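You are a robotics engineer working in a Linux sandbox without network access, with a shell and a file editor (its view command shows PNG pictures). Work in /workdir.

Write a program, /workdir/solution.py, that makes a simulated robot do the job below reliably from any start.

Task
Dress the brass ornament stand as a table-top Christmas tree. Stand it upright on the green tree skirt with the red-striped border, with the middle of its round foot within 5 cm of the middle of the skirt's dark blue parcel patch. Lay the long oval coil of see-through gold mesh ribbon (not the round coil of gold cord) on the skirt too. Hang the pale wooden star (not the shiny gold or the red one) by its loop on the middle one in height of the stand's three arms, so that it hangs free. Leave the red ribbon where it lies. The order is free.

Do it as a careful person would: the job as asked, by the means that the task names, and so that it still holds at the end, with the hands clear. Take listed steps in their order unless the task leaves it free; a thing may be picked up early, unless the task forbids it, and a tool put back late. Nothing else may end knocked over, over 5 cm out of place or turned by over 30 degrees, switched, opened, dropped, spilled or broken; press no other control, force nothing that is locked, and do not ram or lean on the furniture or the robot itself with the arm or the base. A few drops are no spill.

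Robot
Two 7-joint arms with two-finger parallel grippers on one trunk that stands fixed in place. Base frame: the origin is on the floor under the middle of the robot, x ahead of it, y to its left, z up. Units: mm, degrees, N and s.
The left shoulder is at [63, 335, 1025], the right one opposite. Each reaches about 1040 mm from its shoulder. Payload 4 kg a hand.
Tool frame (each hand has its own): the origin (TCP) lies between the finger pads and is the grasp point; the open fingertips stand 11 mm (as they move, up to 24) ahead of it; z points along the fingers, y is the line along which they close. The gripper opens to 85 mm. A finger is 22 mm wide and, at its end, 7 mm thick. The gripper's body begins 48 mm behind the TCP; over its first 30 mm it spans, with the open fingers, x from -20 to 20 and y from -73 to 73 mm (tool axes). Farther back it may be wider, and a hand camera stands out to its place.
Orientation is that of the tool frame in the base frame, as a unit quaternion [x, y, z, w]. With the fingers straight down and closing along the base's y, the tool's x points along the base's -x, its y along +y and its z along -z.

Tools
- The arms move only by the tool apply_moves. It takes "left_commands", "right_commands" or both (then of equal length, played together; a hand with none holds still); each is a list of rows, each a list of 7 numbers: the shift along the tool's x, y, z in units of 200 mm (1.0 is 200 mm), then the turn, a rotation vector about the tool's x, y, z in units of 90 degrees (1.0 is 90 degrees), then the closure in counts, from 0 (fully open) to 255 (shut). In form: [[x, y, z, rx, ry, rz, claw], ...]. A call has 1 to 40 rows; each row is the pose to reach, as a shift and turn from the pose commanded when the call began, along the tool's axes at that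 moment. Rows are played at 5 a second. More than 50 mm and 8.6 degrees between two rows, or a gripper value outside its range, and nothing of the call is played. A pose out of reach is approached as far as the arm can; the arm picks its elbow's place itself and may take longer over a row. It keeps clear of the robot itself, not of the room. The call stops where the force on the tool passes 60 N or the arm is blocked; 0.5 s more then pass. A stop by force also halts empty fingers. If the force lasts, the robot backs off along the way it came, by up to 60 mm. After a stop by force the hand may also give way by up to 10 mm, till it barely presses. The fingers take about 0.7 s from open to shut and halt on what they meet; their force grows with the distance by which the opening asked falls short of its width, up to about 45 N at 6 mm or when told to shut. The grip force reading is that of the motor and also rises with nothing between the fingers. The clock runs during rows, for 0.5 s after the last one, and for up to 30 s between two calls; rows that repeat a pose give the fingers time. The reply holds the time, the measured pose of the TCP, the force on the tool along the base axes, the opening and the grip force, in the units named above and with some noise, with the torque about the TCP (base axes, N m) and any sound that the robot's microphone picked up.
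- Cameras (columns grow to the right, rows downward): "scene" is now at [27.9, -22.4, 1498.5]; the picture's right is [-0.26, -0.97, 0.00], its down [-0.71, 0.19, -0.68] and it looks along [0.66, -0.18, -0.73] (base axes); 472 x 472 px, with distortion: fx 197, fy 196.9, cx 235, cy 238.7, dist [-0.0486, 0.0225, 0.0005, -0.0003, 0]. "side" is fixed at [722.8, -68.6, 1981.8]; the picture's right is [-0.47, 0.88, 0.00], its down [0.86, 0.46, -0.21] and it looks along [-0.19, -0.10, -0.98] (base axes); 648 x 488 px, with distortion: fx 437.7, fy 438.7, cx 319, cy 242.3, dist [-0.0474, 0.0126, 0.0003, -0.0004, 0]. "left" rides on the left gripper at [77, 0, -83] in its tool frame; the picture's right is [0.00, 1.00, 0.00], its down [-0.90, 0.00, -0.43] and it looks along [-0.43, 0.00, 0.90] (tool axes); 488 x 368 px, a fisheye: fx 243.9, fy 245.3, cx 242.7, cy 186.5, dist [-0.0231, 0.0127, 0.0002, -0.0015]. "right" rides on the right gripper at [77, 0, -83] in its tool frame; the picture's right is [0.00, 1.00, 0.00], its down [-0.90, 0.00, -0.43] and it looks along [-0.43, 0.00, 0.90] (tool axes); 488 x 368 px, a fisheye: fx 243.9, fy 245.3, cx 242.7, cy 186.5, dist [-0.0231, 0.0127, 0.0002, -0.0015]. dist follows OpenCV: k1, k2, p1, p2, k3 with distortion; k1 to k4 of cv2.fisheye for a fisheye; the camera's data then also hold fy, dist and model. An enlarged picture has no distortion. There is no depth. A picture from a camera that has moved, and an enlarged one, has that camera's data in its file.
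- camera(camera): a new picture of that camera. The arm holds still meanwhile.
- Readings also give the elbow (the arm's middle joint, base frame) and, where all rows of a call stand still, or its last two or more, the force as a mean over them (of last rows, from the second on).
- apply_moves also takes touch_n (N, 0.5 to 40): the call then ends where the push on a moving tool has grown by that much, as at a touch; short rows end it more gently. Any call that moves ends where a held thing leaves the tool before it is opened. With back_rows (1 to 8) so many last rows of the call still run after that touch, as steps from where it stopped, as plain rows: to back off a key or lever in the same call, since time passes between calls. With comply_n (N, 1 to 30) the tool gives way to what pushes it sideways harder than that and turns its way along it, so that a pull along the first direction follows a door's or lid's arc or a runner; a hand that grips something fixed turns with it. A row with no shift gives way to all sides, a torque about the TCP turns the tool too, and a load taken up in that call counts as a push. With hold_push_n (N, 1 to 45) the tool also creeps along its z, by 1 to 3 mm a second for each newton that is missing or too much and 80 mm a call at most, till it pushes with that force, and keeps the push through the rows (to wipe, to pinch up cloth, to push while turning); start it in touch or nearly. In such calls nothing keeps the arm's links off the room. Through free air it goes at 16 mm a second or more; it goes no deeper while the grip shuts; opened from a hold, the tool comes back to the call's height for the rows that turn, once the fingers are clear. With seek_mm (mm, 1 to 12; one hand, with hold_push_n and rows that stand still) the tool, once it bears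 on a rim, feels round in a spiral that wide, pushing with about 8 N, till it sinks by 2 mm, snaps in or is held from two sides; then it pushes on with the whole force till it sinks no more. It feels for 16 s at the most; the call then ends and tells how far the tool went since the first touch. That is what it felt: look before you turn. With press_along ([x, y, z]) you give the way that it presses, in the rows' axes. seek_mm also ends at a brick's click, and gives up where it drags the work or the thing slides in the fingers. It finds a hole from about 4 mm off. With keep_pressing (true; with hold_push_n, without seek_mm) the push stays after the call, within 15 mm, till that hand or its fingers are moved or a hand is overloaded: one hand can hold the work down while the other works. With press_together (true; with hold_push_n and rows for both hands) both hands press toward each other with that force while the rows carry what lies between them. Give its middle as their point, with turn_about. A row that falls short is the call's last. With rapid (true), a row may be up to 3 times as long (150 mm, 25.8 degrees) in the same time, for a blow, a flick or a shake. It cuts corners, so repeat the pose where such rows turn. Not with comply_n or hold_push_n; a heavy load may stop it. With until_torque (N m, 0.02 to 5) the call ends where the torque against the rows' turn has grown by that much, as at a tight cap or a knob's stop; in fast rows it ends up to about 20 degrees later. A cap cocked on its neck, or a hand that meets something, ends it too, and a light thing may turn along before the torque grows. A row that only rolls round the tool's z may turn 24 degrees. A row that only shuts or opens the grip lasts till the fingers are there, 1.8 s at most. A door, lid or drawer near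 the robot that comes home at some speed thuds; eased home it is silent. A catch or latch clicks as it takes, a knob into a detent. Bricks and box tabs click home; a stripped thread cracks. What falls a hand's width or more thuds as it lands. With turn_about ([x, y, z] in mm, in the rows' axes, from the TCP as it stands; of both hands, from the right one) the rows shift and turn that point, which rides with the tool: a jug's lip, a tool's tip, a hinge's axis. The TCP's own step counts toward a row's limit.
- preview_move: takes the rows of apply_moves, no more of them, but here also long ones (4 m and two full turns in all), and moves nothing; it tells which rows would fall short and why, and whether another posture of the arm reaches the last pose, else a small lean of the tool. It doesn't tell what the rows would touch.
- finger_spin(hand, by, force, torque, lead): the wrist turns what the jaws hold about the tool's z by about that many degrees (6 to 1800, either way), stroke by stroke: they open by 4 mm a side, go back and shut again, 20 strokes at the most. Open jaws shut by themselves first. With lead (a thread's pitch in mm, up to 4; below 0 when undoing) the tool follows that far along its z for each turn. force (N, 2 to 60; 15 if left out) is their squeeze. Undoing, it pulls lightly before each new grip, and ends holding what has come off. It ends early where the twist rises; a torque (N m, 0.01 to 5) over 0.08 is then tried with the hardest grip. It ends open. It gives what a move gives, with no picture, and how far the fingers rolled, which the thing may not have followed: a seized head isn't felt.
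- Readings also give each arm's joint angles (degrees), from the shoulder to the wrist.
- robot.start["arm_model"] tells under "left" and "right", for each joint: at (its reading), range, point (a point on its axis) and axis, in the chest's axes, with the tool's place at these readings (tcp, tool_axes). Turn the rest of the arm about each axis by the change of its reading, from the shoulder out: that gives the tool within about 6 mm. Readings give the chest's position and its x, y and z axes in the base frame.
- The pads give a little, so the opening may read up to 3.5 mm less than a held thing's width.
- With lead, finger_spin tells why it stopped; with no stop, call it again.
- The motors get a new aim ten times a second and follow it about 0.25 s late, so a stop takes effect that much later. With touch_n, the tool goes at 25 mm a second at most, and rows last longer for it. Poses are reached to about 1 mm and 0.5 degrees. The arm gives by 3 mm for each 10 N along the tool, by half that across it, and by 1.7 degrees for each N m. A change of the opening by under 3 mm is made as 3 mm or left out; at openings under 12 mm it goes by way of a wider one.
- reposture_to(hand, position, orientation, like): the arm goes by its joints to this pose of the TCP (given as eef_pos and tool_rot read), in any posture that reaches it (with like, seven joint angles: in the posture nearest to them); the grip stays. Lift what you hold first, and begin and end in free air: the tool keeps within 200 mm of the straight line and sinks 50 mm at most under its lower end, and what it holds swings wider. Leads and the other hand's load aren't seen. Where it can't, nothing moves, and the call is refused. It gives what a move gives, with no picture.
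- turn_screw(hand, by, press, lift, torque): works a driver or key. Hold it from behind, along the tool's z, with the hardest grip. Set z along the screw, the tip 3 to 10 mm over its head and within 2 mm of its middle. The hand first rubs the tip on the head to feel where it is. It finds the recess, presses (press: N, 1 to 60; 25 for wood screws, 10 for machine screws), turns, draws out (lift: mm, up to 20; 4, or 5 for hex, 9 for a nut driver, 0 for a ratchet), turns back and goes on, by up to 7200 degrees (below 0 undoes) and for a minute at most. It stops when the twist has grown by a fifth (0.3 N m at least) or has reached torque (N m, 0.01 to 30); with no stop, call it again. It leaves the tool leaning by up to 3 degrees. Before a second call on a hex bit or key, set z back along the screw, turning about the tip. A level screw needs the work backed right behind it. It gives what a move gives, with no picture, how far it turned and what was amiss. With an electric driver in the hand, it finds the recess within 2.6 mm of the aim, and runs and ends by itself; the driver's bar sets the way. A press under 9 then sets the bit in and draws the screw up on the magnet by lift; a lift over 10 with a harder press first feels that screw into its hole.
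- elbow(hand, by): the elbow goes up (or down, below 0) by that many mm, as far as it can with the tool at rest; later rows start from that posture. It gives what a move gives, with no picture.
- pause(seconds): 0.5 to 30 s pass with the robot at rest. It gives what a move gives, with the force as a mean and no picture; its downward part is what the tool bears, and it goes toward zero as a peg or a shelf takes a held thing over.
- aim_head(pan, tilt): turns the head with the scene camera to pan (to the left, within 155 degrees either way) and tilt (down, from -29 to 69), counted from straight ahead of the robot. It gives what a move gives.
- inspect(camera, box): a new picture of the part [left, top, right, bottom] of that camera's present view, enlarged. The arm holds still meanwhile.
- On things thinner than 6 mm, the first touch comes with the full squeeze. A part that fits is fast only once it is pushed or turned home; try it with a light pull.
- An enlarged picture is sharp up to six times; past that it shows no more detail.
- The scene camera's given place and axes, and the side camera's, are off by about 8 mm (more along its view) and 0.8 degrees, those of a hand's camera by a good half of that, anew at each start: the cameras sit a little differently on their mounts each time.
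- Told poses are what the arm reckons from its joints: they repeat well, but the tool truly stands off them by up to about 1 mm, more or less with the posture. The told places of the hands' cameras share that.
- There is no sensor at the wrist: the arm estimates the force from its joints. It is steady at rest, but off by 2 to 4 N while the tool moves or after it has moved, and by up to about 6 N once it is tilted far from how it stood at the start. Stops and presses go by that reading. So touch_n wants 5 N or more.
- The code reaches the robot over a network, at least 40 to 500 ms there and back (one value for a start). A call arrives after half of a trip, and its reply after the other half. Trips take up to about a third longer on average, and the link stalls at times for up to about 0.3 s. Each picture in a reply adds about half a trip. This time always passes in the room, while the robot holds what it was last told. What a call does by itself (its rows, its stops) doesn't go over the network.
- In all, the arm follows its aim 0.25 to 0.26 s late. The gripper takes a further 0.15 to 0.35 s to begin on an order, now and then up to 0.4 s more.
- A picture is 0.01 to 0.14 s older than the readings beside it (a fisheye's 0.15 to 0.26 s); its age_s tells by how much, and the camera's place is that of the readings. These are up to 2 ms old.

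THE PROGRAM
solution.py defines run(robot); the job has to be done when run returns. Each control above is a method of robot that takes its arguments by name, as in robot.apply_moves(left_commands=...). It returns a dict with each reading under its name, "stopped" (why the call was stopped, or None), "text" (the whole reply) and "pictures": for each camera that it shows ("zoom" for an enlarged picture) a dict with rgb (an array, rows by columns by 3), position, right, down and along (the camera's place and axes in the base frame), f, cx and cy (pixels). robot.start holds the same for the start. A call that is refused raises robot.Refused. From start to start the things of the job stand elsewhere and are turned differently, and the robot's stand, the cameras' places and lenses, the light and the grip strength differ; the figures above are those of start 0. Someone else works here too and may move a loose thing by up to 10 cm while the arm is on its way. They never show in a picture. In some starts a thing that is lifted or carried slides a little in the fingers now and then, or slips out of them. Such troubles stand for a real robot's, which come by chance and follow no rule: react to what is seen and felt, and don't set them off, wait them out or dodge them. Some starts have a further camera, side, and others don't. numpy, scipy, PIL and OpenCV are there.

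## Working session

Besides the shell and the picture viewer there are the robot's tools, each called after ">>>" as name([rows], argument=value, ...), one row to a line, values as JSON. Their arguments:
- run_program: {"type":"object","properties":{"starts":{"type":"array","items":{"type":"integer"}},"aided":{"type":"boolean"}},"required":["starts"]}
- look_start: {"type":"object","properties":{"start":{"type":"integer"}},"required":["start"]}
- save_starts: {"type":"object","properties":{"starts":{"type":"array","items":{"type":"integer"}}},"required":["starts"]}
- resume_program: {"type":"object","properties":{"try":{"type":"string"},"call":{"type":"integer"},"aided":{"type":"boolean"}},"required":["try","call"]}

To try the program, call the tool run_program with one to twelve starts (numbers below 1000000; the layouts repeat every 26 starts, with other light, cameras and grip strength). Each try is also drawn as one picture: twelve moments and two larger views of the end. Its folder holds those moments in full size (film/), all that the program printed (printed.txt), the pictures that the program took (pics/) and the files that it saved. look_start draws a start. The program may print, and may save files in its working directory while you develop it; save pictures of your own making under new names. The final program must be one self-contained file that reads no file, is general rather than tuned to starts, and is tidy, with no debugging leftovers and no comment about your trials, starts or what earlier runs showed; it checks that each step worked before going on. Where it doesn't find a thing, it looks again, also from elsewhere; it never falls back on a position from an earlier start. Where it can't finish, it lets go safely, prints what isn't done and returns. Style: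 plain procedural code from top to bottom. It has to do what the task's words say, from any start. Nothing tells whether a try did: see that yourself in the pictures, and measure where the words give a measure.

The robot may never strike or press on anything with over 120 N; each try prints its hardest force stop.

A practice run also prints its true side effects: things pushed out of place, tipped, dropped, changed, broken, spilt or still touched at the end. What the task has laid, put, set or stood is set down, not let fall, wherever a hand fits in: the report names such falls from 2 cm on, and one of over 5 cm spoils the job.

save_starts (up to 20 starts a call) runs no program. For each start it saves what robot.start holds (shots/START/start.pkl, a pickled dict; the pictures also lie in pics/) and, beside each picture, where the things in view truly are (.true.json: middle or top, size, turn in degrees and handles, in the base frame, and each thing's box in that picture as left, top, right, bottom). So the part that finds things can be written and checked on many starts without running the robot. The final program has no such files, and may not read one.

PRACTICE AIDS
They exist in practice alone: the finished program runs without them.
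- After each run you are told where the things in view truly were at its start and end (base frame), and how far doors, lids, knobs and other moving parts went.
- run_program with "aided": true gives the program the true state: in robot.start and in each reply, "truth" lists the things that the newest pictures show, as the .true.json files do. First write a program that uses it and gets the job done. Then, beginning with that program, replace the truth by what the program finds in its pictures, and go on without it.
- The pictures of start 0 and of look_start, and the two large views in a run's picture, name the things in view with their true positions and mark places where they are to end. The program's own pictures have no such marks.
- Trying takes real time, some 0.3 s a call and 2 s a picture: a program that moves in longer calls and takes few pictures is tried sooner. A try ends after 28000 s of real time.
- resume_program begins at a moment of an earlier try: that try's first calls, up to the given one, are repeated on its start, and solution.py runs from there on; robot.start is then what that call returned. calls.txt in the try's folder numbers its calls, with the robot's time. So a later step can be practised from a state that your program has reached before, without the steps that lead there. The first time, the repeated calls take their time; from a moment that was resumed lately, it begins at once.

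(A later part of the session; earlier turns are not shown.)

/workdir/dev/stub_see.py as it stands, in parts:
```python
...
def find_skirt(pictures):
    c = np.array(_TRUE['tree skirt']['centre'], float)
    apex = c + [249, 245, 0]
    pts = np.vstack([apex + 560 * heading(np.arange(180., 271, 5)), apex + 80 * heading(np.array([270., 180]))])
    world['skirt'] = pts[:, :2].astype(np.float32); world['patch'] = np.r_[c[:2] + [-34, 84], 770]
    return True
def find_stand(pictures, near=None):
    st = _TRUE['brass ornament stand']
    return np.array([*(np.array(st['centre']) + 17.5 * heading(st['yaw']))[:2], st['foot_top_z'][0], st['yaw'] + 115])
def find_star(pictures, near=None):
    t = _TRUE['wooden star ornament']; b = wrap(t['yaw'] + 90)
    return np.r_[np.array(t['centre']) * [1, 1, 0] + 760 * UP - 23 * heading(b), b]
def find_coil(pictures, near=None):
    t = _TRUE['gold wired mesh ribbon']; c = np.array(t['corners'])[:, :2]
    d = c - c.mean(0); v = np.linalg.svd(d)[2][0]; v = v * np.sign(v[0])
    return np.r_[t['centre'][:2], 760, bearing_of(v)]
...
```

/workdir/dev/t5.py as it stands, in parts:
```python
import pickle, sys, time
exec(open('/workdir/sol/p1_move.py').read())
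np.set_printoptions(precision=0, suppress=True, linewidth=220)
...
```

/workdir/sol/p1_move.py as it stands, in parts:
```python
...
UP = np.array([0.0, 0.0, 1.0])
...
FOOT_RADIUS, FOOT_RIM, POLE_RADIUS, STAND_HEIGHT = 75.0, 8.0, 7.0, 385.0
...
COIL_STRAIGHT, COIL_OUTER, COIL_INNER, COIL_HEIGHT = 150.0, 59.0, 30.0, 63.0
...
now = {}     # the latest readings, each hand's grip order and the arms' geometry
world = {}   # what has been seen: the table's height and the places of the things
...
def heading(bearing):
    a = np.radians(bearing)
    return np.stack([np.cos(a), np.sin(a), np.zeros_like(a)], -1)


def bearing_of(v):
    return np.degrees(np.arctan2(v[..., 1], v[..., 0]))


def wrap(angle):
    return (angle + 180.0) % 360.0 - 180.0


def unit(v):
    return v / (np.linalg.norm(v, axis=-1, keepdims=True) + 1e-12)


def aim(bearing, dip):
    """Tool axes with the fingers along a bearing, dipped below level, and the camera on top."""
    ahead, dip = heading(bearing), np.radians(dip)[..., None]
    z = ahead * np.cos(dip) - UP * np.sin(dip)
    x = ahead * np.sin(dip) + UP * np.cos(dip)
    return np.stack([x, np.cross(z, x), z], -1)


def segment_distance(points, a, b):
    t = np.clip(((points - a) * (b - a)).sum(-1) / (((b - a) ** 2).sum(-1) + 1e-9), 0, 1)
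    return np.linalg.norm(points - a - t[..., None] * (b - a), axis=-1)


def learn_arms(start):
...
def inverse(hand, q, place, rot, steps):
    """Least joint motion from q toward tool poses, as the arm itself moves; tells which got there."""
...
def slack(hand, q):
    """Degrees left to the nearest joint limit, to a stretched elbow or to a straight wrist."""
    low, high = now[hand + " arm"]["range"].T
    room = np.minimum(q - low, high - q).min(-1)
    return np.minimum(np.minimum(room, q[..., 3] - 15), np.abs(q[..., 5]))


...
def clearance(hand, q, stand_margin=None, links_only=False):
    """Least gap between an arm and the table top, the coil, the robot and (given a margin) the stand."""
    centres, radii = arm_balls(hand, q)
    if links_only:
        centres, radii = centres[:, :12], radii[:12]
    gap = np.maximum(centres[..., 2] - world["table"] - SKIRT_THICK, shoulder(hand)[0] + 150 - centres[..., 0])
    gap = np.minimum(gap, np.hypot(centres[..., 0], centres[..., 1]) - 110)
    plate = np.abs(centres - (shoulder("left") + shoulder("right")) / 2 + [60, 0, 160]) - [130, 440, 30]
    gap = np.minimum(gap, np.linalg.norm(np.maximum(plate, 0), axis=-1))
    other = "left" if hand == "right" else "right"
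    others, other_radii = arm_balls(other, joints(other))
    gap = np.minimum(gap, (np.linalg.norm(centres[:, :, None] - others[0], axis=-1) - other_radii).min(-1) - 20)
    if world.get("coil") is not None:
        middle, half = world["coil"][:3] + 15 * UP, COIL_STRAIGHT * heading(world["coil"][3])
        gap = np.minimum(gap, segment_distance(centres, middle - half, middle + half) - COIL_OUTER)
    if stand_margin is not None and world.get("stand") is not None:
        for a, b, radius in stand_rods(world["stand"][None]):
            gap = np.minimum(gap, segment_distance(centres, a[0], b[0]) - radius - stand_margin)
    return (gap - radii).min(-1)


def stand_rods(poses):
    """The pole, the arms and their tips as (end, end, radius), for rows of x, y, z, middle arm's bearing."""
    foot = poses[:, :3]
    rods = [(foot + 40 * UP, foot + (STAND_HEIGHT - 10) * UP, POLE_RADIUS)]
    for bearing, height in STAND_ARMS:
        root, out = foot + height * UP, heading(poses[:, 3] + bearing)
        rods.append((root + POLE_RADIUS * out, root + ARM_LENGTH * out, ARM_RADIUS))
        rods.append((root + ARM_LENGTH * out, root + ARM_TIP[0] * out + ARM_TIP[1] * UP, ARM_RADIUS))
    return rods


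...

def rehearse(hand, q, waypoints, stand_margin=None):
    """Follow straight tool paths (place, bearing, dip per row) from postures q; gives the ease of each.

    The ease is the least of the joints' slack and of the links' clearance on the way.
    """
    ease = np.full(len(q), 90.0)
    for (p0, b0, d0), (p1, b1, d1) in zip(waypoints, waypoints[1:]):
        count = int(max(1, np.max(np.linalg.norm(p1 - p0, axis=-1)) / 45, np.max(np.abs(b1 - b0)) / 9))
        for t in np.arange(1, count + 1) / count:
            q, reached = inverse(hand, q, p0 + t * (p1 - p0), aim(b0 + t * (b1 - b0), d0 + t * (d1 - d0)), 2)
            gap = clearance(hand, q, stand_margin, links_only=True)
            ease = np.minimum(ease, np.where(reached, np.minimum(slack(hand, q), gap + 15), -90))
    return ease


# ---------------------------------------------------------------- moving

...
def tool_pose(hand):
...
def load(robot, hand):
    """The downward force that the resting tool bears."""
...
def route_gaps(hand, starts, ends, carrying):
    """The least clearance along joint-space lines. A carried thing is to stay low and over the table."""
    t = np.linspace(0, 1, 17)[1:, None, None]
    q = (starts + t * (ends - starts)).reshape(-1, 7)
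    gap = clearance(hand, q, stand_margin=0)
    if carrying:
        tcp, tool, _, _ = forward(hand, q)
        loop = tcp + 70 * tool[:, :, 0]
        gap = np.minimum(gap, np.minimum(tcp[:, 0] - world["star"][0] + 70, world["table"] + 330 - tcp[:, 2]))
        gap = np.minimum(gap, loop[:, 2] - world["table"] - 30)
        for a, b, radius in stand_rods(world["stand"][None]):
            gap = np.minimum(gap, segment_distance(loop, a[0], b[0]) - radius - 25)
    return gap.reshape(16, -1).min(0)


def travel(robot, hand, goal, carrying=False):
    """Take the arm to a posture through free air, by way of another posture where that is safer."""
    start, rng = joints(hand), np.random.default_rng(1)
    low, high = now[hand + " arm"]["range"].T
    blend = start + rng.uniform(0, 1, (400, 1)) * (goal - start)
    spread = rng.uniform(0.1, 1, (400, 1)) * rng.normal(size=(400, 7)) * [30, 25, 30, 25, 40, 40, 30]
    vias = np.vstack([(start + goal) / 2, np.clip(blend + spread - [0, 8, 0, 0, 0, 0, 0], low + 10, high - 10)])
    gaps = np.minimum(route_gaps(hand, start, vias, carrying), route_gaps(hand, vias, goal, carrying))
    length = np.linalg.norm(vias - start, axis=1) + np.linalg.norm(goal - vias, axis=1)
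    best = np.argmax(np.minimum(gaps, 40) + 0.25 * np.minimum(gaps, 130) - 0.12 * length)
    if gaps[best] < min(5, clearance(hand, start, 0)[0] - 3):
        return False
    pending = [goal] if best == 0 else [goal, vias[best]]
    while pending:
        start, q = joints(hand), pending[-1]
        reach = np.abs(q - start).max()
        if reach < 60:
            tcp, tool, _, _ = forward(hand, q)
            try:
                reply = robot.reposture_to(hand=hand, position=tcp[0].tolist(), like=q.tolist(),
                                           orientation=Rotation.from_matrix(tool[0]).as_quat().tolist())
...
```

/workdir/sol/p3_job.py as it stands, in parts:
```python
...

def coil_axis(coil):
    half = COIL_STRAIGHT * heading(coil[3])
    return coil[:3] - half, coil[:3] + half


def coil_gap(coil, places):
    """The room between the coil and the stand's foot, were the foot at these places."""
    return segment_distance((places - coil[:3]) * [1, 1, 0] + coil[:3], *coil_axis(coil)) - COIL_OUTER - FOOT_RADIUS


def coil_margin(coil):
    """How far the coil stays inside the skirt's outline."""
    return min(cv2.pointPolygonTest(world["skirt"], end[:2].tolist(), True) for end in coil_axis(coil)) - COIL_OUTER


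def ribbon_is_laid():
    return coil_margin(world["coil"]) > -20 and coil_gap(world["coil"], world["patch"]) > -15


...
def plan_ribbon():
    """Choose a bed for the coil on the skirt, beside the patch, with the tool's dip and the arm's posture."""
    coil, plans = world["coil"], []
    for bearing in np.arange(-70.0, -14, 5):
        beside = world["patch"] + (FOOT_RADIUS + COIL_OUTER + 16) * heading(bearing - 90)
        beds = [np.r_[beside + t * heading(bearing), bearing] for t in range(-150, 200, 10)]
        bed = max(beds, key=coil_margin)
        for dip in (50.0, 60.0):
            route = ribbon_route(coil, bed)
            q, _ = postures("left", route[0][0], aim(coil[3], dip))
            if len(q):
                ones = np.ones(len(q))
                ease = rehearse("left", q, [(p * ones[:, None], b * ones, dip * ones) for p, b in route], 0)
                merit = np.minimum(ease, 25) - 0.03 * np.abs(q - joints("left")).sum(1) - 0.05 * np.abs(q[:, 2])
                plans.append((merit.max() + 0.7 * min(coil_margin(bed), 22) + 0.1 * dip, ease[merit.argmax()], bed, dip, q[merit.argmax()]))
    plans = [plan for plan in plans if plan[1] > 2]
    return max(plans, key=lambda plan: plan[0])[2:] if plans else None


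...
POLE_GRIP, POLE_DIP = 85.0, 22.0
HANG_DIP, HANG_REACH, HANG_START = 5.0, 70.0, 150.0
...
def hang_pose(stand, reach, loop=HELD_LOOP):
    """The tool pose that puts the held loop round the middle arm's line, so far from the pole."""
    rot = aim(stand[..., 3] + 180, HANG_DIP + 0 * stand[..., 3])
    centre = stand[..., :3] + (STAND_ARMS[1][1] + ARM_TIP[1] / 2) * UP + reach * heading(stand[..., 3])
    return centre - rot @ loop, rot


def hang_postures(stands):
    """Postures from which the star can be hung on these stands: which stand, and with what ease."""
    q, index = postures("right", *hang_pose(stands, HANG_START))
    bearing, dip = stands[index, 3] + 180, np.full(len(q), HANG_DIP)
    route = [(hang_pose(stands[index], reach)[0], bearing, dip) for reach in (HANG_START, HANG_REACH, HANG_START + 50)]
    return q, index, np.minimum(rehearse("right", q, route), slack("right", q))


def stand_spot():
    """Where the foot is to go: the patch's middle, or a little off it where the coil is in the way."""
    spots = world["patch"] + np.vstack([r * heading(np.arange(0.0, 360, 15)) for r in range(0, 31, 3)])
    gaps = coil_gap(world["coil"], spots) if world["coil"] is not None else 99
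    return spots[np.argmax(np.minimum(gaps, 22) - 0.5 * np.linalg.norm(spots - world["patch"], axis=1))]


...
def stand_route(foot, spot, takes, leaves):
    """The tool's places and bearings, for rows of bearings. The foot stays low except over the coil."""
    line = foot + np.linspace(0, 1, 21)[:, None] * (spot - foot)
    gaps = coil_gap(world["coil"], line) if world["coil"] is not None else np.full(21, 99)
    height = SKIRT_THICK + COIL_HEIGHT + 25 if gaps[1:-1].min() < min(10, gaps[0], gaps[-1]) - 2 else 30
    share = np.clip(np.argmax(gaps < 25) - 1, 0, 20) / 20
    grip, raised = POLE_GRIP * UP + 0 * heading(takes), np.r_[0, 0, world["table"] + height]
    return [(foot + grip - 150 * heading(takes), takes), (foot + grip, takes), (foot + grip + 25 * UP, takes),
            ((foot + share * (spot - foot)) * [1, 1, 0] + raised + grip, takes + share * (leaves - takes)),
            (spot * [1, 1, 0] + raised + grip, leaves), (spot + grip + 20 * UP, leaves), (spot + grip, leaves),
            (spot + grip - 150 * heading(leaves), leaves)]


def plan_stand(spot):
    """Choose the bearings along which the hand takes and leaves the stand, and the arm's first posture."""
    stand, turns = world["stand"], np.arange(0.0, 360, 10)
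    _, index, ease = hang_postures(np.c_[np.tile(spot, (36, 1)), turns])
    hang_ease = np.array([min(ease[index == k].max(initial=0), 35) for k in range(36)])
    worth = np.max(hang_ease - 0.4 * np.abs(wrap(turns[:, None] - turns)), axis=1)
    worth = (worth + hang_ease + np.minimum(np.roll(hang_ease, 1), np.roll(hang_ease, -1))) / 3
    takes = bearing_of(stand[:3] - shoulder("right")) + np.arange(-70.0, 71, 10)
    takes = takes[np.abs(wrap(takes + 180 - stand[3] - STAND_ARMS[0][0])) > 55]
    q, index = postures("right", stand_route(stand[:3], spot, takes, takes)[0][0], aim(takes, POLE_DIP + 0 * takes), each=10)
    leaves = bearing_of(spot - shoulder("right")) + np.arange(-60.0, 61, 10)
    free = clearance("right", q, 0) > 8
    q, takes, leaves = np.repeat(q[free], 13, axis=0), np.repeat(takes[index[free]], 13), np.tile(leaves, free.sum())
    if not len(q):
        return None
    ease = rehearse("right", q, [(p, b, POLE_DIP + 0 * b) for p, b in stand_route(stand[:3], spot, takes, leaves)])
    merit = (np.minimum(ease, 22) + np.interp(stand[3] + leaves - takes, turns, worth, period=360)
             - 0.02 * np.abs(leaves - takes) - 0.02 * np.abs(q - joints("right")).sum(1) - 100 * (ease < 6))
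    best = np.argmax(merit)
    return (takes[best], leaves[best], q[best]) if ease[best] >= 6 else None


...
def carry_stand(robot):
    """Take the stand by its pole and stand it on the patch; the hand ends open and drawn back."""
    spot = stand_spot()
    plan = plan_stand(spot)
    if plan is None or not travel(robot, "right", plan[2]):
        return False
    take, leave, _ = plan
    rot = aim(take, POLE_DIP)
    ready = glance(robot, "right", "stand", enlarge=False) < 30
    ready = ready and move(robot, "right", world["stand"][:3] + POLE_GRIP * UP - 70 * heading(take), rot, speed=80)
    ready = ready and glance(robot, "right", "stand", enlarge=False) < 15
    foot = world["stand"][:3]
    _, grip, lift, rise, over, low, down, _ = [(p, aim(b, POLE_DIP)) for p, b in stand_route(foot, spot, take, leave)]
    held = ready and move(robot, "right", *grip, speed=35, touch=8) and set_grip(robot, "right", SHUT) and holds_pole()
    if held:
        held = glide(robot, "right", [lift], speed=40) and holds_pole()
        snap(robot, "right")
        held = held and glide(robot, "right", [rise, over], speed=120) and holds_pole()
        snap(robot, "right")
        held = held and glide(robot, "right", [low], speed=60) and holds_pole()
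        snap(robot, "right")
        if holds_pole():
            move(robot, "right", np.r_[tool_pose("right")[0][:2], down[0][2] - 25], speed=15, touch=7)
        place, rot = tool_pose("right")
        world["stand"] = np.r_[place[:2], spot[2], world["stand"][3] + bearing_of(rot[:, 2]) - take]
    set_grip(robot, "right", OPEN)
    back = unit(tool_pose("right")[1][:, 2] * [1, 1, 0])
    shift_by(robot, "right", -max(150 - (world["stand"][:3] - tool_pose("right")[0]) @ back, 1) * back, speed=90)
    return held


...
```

View /workdir/runs/010_start0/film.png

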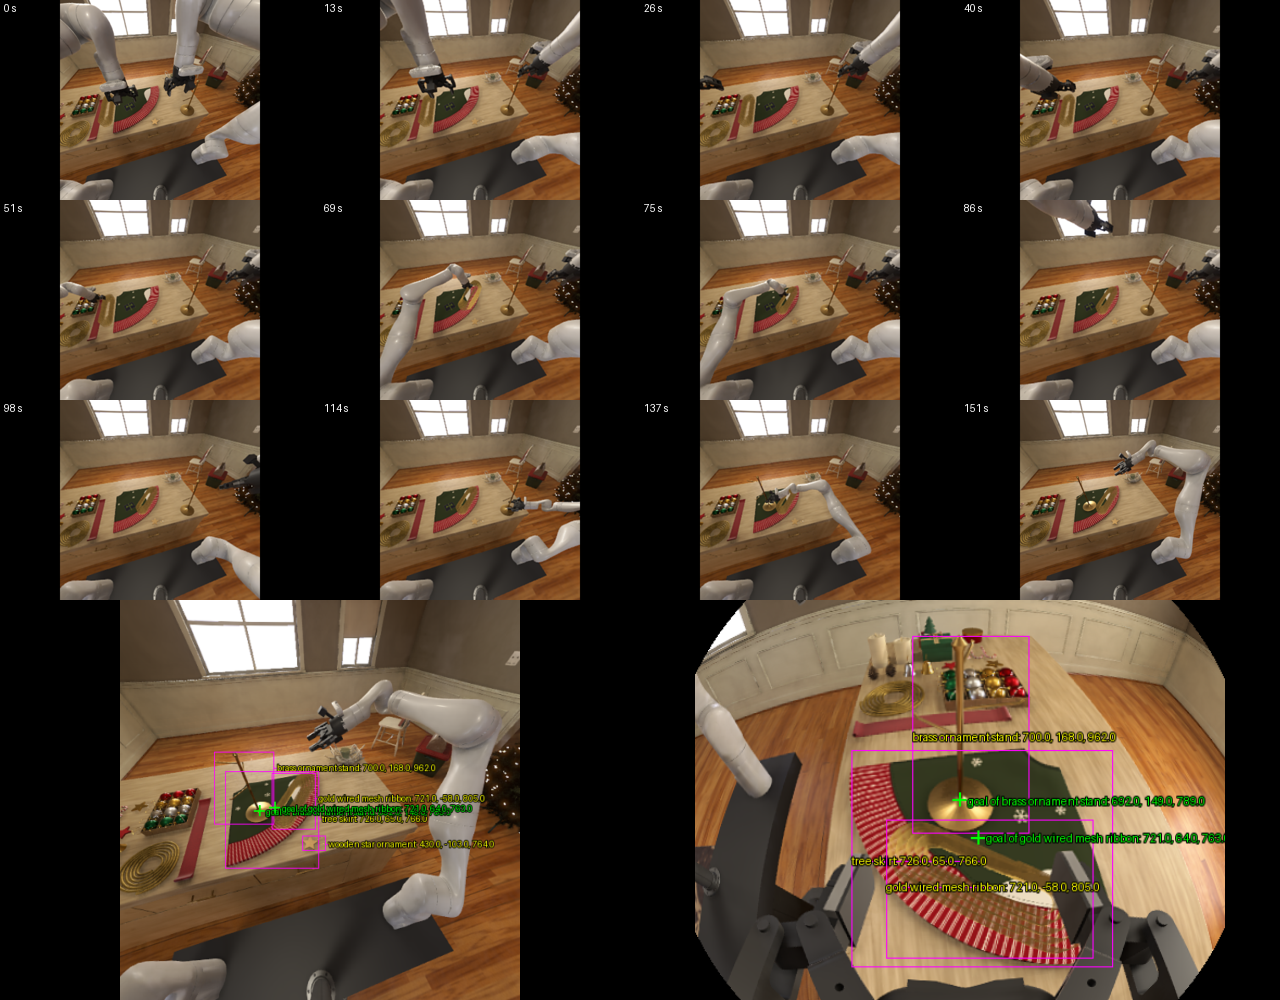

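```bash
cd /workdir && python3 - <<'E'
s = open('sol/p1_move.py').read()
s = s.replace('''np.max(np.linalg.norm(p1 - p0, axis=-1)) / 45, np.max(np.abs(b1 - b0)) / 9))''', '''np.linalg.norm(p1 - p0, axis=-1).max() / 45, np.abs(b1 - b0).max() / 9))''')
a, b = s.index('def rehearse'), s.index('# ---------------------------------------------------------------- moving')
s = s[:a] + '''def rehearse(hand, q, route, dip, stand_margin=None):
    """Follow straight tool paths (place, bearing; one or a row each) from postures q; gives the ease of each.

    The ease is the least of the joints' slack and of the links' clearance on the way.
    """
    ease, ones = slack(hand, q), np.ones(len(q))
    for (p0, b0), (p1, b1) in zip(route, route[1:]) if len(q) else ():
        count = int(max(1, np.max(np.linalg.norm(p1 - p0, axis=-1)) / 45, np.max(np.abs(b1 - b0)) / 9))
        for t in np.arange(1, count + 1) / count:
            q, reached = inverse(hand, q, p0 + t * (p1 - p0), aim((b0 + t * (b1 - b0)) * ones, dip), 2)
            gap = clearance(hand, q, stand_margin, links_only=True)
            ease = np.minimum(ease, np.where(reached, np.minimum(slack(hand, q), gap + 15), -90))
    return ease


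''' + s[b:]
s = s.replace('''    ahead, dip = heading(bearing), np.radians(dip)[..., None]
''', '''    ahead, dip = heading(bearing), np.radians(dip)[..., None]
''')
s = s.replace('''    return gap.reshape(16, -1).min(0)
''', '''    return gap.reshape(16, -1)
''')
s = s.replace('"""The least clearance along joint-space lines.', '"""The clearances along joint-space lines.')
a, b = s.index('    gaps = np.minimum(route_gaps'), s.index('    pending = [goal]')
s = s[:a] + '''    cost, least = 0, np.inf
    for ends in ((start, vias), (vias, goal)):
        gaps = route_gaps(hand, *ends, carrying)
        cost += np.linalg.norm(ends[1] - ends[0], axis=1) * (1 + np.mean((np.maximum(130 - gaps, 0) / 50) ** 2, axis=0))
        least = np.minimum(least, gaps.min(0))
    needed = min(25, route_gaps(hand, np.array([start, goal]), np.array([start, goal]), carrying).min() - 4)
    cost[0] *= 0.85
    best = np.argmin(cost + 30 * np.maximum(needed - least, 0))
    if least[best] < min(needed, 5):
        return False
''' + s[b:]
open('sol/p1_move.py', 'w').write(s)
s = open('sol/p3_job.py').read()
s = s.replace('''                ones = np.ones(len(q))
                ease = rehearse("left", q, [(p * ones[:, None], b * ones, dip * ones) for p, b in route], 0)
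''', '''                ease = rehearse("left", q, route, dip, stand_margin=0)
''')
s = s.replace('''    bearing, dip = stands[index, 3] + 180, np.full(len(q), HANG_DIP)
    route = [(hang_pose(stands[index], reach)[0], bearing, dip) for reach in (HANG_START, HANG_REACH, HANG_START + 50)]
    return q, index, np.minimum(rehearse("right", q, route), slack("right", q))
''', '''    route = [(hang_pose(stands[index], r)[0], stands[index, 3] + 180) for r in (HANG_START, HANG_REACH, HANG_START + 30)]
    return q, index, rehearse("right", q, route, HANG_DIP)
''')
s = s.replace("aim(stand[..., 3] + 180, HANG_DIP + 0 * stand[..., 3])", "aim(stand[..., 3] + 180, HANG_DIP)")
s = s.replace("aim(takes, POLE_DIP + 0 * takes)", "aim(takes, POLE_DIP)")
s = s.replace('''rehearse("right", q, [(p, b, POLE_DIP + 0 * b) for p, b in stand_route(stand[:3], spot, takes, leaves)])''', '''rehearse("right", q, stand_route(stand[:3], spot, takes, leaves), POLE_DIP)''')
s = s.replace('''    worth = np.max(hang_ease - 0.4 * np.abs(wrap(turns[:, None] - turns)), axis=1)
    worth = (worth + hang_ease + np.minimum(np.roll(hang_ease, 1), np.roll(hang_ease, -1))) / 3
''', '''    sure = (hang_ease + np.minimum(np.roll(hang_ease, 1), np.roll(hang_ease, -1))) / 2
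    worth = sure + 20 * (hang_ease > 14) - 0.1 * np.abs(wrap(turns - turns[np.argmax(sure)]))
''')
open('sol/p3_job.py', 'w').write(s)
E
cat > dev/t6.py <<'E'
import pickle, sys, time, json
exec(open('/workdir/sol/p1_move.py').read()); exec(open('/workdir/dev/stub_see.py').read()); exec(open('/workdir/sol/p3_job.py').read())
np.set_printoptions(precision=0, suppress=True, linewidth=220)
for n in map(int, sys.argv[1:]):
    st = pickle.load(open(f'/workdir/shots/{n}/start.pkl','rb'))
    _TRUE = {t['name']: t for t in json.load(open(f'/workdir/shots/{n}/pics/000_scene.true.json'))['things']}
    now.update(st); learn_arms(st); world['table']=760.
    now['left_joint angles']=[-53,-7,1,87,-10,82,28]; now['right_joint angles']=[-52,-6,1,87,-9,82,27]
    find_skirt(0); world.update(stand=find_stand(0), coil=find_coil(0), star=find_star(0))
    t0=time.time(); bed,dip,q=plan_ribbon(); world['coil']=bed
    print(n,'bed',bed,dip,'margin %.0f'%coil_margin(bed),'%.1fs'%(time.time()-t0),'stand',world['stand'],end=' | ')
    for k in range(3):
        t0=time.time(); spot=stand_spot(); p=plan_stand(spot)
        if p is None: print('NONE',end=''); break
        e=rehearse('right',p[2][None],stand_route(world['stand'][:3],spot,np.array([p[0]]),np.array([p[1]])),POLE_DIP)[0]
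        world['stand']=np.r_[spot,(world['stand'][3]+p[1]-p[0])%360]
        he=hang_postures(world['stand'][None])[2].max(initial=0)
        print('take %.0f leave %.0f ease %.0f m %.0f hang %.0f j6 %.0f (%.1fs)'%(p[0],p[1],e,world['stand'][3],he,p[2][5],time.time()-t0),end=' | ')
        if he>12: break
    print(flush=True)
E
export OMP_NUM_THREADS=1 OPENBLAS_NUM_THREADS=1; (python3 dev/t6.py $(seq 0 12) > /tmp/a.txt 2>&1 &  python3 dev/t6.py $(seq 13 25) > /tmp/b.txt 2>&1; wait); cat /tmp/a.txt /tmp/b.txt
```

```text
0 bed [721. -54. 770. -35.] 60.0 margin 32 1.7s stand [ 475. -452.  760.  -29.] | take 54 leave 88 ease 24 m 5 hang 0 j6 66 (0.6s) | take 18 leave -12 ease 33 m 335 hang 0 j6 -65 (0.3s) | take 18 leave -12 ease 33 m 305 hang 0 j6 -65 (0.3s) | 
1 bed [ 680. -137.  770.  -40.] 60.0 margin 20 1.7s stand [ 445. -527.  760.  -55.] | take 43 leave 61 ease 21 m 323 hang 0 j6 -87 (0.5s) | take 1 leave -29 ease 34 m 293 hang 0 j6 -66 (0.3s) | take 1 leave -29 ease 25 m 263 hang 47 j6 -59 (0.4s) | 
2 bed [ 730. -137.  770.  -40.] 50.0 margin 20 1.6s stand [ 541. -480.  760.   26.] | take -88 leave 49 ease 16 m 163 hang 28 j6 -93 (0.5s) | 
3 bed [671. -53. 770. -35.] 60.0 margin 32 1.4s stand [ 595. -350.  760.  147.] | take -52 leave 60 ease 20 m 258 hang 47 j6 -86 (0.6s) | 
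4 bed [700. -71. 770. -45.] 60.0 margin 12 1.6s stand [ 676. -547.  760.   92.] | take -69 leave 82 ease -90 m 243 hang 42 j6 -65 (0.8s) | 
5 bed [721. -54. 770. -35.] 60.0 margin 32 1.6s stand [ 618. -260.  760.  203.] | take -63 leave -13 ease 28 m 253 hang 47 j6 89 (0.8s) | 
6 bed [730. -37. 770. -40.] 60.0 margin 20 1.6s stand [ 536. -418.  760.  175.] | take -80 leave -5 ease 21 m 250 hang 48 j6 81 (0.7s) | 
7 bed [721. -54. 770. -35.] 60.0 margin 32 1.6s stand [ 677. -376.  760.  109.] | take -54 leave 98 ease 18 m 260 hang 53 j6 -65 (0.5s) | 
8 bed [721. -54. 770. -35.] 60.0 margin 32 1.6s stand [ 626. -377.  760.   49.] | take -64 leave 78 ease 22 m 191 hang 30 j6 -61 (0.5s) | 
9 bed [ 630. -137.  770.  -40.] 60.0 margin 20 1.5s stand [ 529. -583.  760.  -23.] | take 42 leave 74 ease 23 m 8 hang 0 j6 80 (0.5s) | NONE
10 bed [680. -87. 770. -40.] 60.0 margin 20 1.6s stand [ 639. -456.  760.   -5.] | take 57 leave 4 ease 23 m 302 hang 0 j6 -86 (0.5s) | take -6 leave -26 ease 27 m 282 hang 0 j6 -77 (0.3s) | take -6 leave -26 ease 27 m 262 hang 53 j6 -77 (0.3s) | 
11 bed [ 730. -137.  770.  -40.] 50.0 margin 20 1.6s stand [ 495. -535.  760.  -40.] | take 45 leave 79 ease 25 m 354 hang 0 j6 67 (0.5s) | take -1 leave -31 ease 26 m 324 hang 0 j6 -71 (0.3s) | take -1 leave -31 ease 26 m 294 hang 0 j6 -61 (0.3s) | 
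12 bed [721. -54. 770. -35.] 60.0 margin 32 1.6s stand [ 558. -371.  760.  244.] | take 46 leave 57 ease 23 m 256 hang 51 j6 -74 (0.8s) | 
13 bed [700. -71. 770. -45.] 60.0 margin 12 1.6s stand [ 798. -440.  760.   49.] | take -58 leave 72 ease -90 m 179 hang 36 j6 -57 (0.5s) | 
14 bed [671. -54. 770. -35.] 60.0 margin 32 1.6s stand [ 563. -428.  760.  183.] | take -80 leave -0 ease 25 m 263 hang 53 j6 -92 (0.9s) | 
15 bed [ 671. -103.  770.  -35.] 60.0 margin 32 1.5s stand [ 633. -404.  760.  139.] | take -67 leave 57 ease 20 m 263 hang 49 j6 -61 (0.6s) | 
16 bed [ 671. -103.  770.  -35.] 60.0 margin 32 1.4s stand [ 635. -397.  760.    9.] | take 64 leave 77 ease 23 m 22 hang 0 j6 85 (0.4s) | NONE
17 bed [730. -37. 770. -40.] 60.0 margin 20 1.5s stand [ 718. -325.  760.  -12.] | take 71 leave -15 ease 9 m 262 hang 43 j6 76 (0.6s) | 
18 bed [ 630. -137.  770.  -40.] 60.0 margin 20 1.5s stand [ 580. -365.  760.  195.] | take -74 leave -7 ease 24 m 262 hang 44 j6 -93 (0.9s) | 
19 bed [730. -36. 770. -40.] 60.0 margin 20 1.6s stand [ 574. -387.  760.  149.] | take -76 leave 25 ease 25 m 250 hang 48 j6 -92 (0.6s) | 
20 bed [730. -37. 770. -40.] 60.0 margin 20 1.6s stand [ 807. -395.  760.  174.] | take -45 leave 35 ease 24 m 254 hang 51 j6 -61 (1.2s) | 
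21 bed [ 680. -136.  770.  -40.] 60.0 margin 20 1.6s stand [ 583. -578.  760.  194.] | take 25 leave 92 ease 23 m 260 hang 49 j6 42 (1.1s) | 
22 bed [680. -87. 770. -40.] 60.0 margin 20 1.6s stand [ 488. -335.  760.  118.] | take -71 leave 54 ease 20 m 243 hang 32 j6 -92 (0.3s) | 
23 bed [721. -54. 770. -35.] 60.0 margin 32 1.6s stand [ 587. -464.  760.   69.] | take -84 leave 37 ease 23 m 190 hang 30 j6 -92 (0.5s) | 
24 bed [680. -87. 770. -40.] 60.0 margin 20 1.6s stand [ 717. -437.  760.  274.] | take 21 leave 4 ease 23 m 257 hang 54 j6 -61 (1.1s) | 
25 bed [680. -87. 770. -40.] 60.0 margin 20 1.6s stand [ 519. -528.  760.  120.] | take -94 leave 44 ease 21 m 258 hang 54 j6 -93 (0.5s) | 
```

```bash
cd /workdir && python3 - <<'E'
s = open('sol/p1_move.py').read()
s = s.replace('''        middle, half = world["coil"][:3] + 15 * UP, COIL_STRAIGHT * heading(world["coil"][3])
        gap = np.minimum(gap, segment_distance(centres, middle - half, middle + half) - COIL_OUTER)
''', '''        above = centres[..., 2] - world["coil"][2] - COIL_HEIGHT
        gap = np.minimum(gap, np.maximum(coil_distance(world["coil"], centres), above))
''')
s = s.replace('''def stand_rods(''', '''def coil_axis(coil):
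    half = COIL_STRAIGHT * heading(coil[3])
    return coil[:3] - half, coil[:3] + half


def coil_distance(coil, places):
    """How far places lie outside a coil (x, y, z, bearing), seen from above."""
    return segment_distance(places[..., :2], *(end[:2] for end in coil_axis(coil))) - COIL_OUTER


def stand_rods(''')
s = s.replace("aim((b0 + t * (b1 - b0)) * ones, dip), 2)", "aim((b0 + t * (b1 - b0)) * ones, dip), 3)")
open('sol/p1_move.py', 'w').write(s)
s = open('sol/p3_job.py').read()
a, b = s.index('def coil_axis'), s.index('def coil_margin')
s = s[:a] + '''def coil_gap(places):
    """The room between the coil and the stand's foot, were the foot at these places."""
    if world["coil"] is None:
        return np.full(np.shape(places)[:-1], 999.0)
    return coil_distance(world["coil"], places) - FOOT_RADIUS


''' + s[b:]
s = s.replace('coil_gap(world["coil"], world["patch"])', 'coil_gap(world["patch"])')
s = s.replace('''    gaps = coil_gap(world["coil"], spots) if world["coil"] is not None else 99
    return spots[np.argmax(np.minimum(gaps, 22)''', '''    return spots[np.argmax(np.minimum(coil_gap(spots), 22)''')
s = s.replace('''coil_gap(world["coil"], line) if world["coil"] is not None else np.full(21, 99)''', 'coil_gap(line)')
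s = s.replace("(foot + grip - 150 * heading(takes), takes)", "(foot + grip - 150 * aim(takes, 10.0)[..., 2], takes)")
s = s.replace("(spot + grip - 150 * heading(leaves), leaves)", "(spot + grip - 150 * aim(leaves, 10.0)[..., 2], leaves)")
s = s.replace('POLE_GRIP * UP - 70 * heading(take)', 'POLE_GRIP * UP - 70 * aim(take, 10.0)[:, 2]')
s = s.replace('''    back = unit(tool_pose("right")[1][:, 2] * [1, 1, 0])
''', '''    back = aim(bearing_of(tool_pose("right")[1][:, 2]), 10.0)[:, 2]
''')
s = s.replace('''-max(150 - (world["stand"][:3] - tool_pose("right")[0]) @ back, 1) * back''', '''-max(150 - np.linalg.norm((world["stand"][:3] - tool_pose("right")[0])[:2]), 1) * back''')
open('sol/p3_job.py', 'w').write(s)
E
export OMP_NUM_THREADS=1 OPENBLAS_NUM_THREADS=1; (python3 dev/t6.py 0 1 2 4 8 9 10 > /tmp/a.txt 2>&1 &  python3 dev/t6.py 11 13 16 17 22 23 > /tmp/b.txt 2>&1; wait); cat /tmp/a.txt /tmp/b.txt
```

```text
0 bed [721. -54. 770. -35.] 60.0 margin 32 1.7s stand [ 475. -452.  760.  -29.] | take 54 leave 88 ease 25 m 5 hang 0 j6 67 (0.5s) | take 88 leave -22 ease 4 m 255 hang 51 j6 46 (0.8s) | 
1 bed [ 680. -137.  770.  -40.] 60.0 margin 20 1.7s stand [ 445. -527.  760.  -55.] | take 43 leave 61 ease 21 m 323 hang 0 j6 -87 (0.5s) | take 51 leave -19 ease 24 m 253 hang 49 j6 -38 (1.1s) | 
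2 bed [ 730. -137.  770.  -40.] 50.0 margin 20 1.8s stand [ 541. -480.  760.   26.] | take -88 leave 49 ease 16 m 163 hang 28 j6 -95 (0.6s) | 
4 bed [700. -71. 770. -45.] 60.0 margin 12 1.7s stand [ 676. -547.  760.   92.] | take -79 leave 82 ease 24 m 253 hang 53 j6 -78 (0.7s) | 
8 bed [721. -54. 770. -35.] 60.0 margin 32 1.7s stand [ 626. -377.  760.   49.] | take -64 leave 78 ease 21 m 191 hang 30 j6 -61 (0.5s) | 
9 bed [ 630. -137.  770.  -40.] 60.0 margin 20 1.5s stand [ 529. -583.  760.  -23.] | take 42 leave 74 ease 24 m 8 hang 0 j6 80 (0.5s) | take 84 leave -26 ease 31 m 258 hang 49 j6 -64 (0.9s) | 
10 bed [680. -87. 770. -40.] 60.0 margin 20 1.7s stand [ 639. -456.  760.   -5.] | take 57 leave -26 ease 18 m 272 hang 37 j6 -87 (0.6s) | 
11 bed [ 730. -137.  770.  -40.] 50.0 margin 20 1.7s stand [ 495. -535.  760.  -40.] | take 45 leave 79 ease 28 m 354 hang 0 j6 68 (0.5s) | take 69 leave -31 ease 27 m 254 hang 52 j6 -56 (0.9s) | 
13 bed [700. -71. 770. -45.] 60.0 margin 12 1.7s stand [ 798. -440.  760.   49.] | take -58 leave 72 ease 25 m 179 hang 36 j6 -57 (0.5s) | 
16 bed [ 671. -103.  770.  -35.] 60.0 margin 32 1.6s stand [ 635. -397.  760.    9.] | take 64 leave -23 ease 15 m 282 hang 23 j6 -83 (0.5s) | 
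17 bed [730. -37. 770. -40.] 60.0 margin 20 1.7s stand [ 718. -325.  760.  -12.] | take 71 leave -15 ease 25 m 262 hang 43 j6 -84 (0.6s) | 
22 bed [680. -87. 770. -40.] 60.0 margin 20 1.7s stand [ 488. -335.  760.  118.] | take -71 leave 54 ease 20 m 243 hang 32 j6 -94 (0.3s) | 
23 bed [721. -54. 770. -35.] 60.0 margin 32 1.7s stand [ 587. -464.  760.   69.] | take -84 leave 37 ease 23 m 190 hang 30 j6 -94 (0.6s) | 
```

```bash
cd /workdir && python3 - <<'E'
s = open('sol/p1_move.py').read()
s = s.replace('''            q, reached = inverse(hand, q, p0 + t * (p1 - p0), aim((b0 + t * (b1 - b0)) * ones, dip), 3)
''', '''            before, (q, reached) = q, inverse(hand, q, p0 + t * (p1 - p0), aim((b0 + t * (b1 - b0)) * ones, dip), 3)
            reached &= (q[:, 5] * before[:, 5] > 0) & (np.abs(q - before).max(1) < 30)
''')
open('sol/p1_move.py', 'w').write(s)
E
export OMP_NUM_THREADS=1 OPENBLAS_NUM_THREADS=1; python3 dev/t6.py 0 1 9 11
cat sol/p1_move.py dev/stub_see.py sol/p3_job.py dev/hooks.py > solution.py
```

```text
0 bed [721. -54. 770. -35.] 60.0 margin 32 1.7s stand [ 475. -452.  760.  -29.] | take 54 leave 88 ease 25 m 5 hang 0 j6 67 (0.6s) | take 68 leave -22 ease -90 m 275 hang 29 j6 -32 (0.8s) | 
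1 bed [ 680. -137.  770.  -40.] 60.0 margin 20 1.7s stand [ 445. -527.  760.  -55.] | take 43 leave 61 ease 21 m 323 hang 0 j6 -87 (0.5s) | take 51 leave -19 ease 24 m 253 hang 49 j6 -38 (1.1s) | 
9 bed [ 630. -137.  770.  -40.] 60.0 margin 20 1.5s stand [ 529. -583.  760.  -23.] | take 42 leave 74 ease 24 m 8 hang 0 j6 80 (0.5s) | take 84 leave -26 ease 31 m 258 hang 49 j6 -64 (0.9s) | 
11 bed [ 730. -137.  770.  -40.] 50.0 margin 20 1.6s stand [ 495. -535.  760.  -40.] | take 45 leave 79 ease 28 m 354 hang 0 j6 68 (0.5s) | take 69 leave -31 ease 27 m 254 hang 52 j6 -56 (0.8s) | 
```

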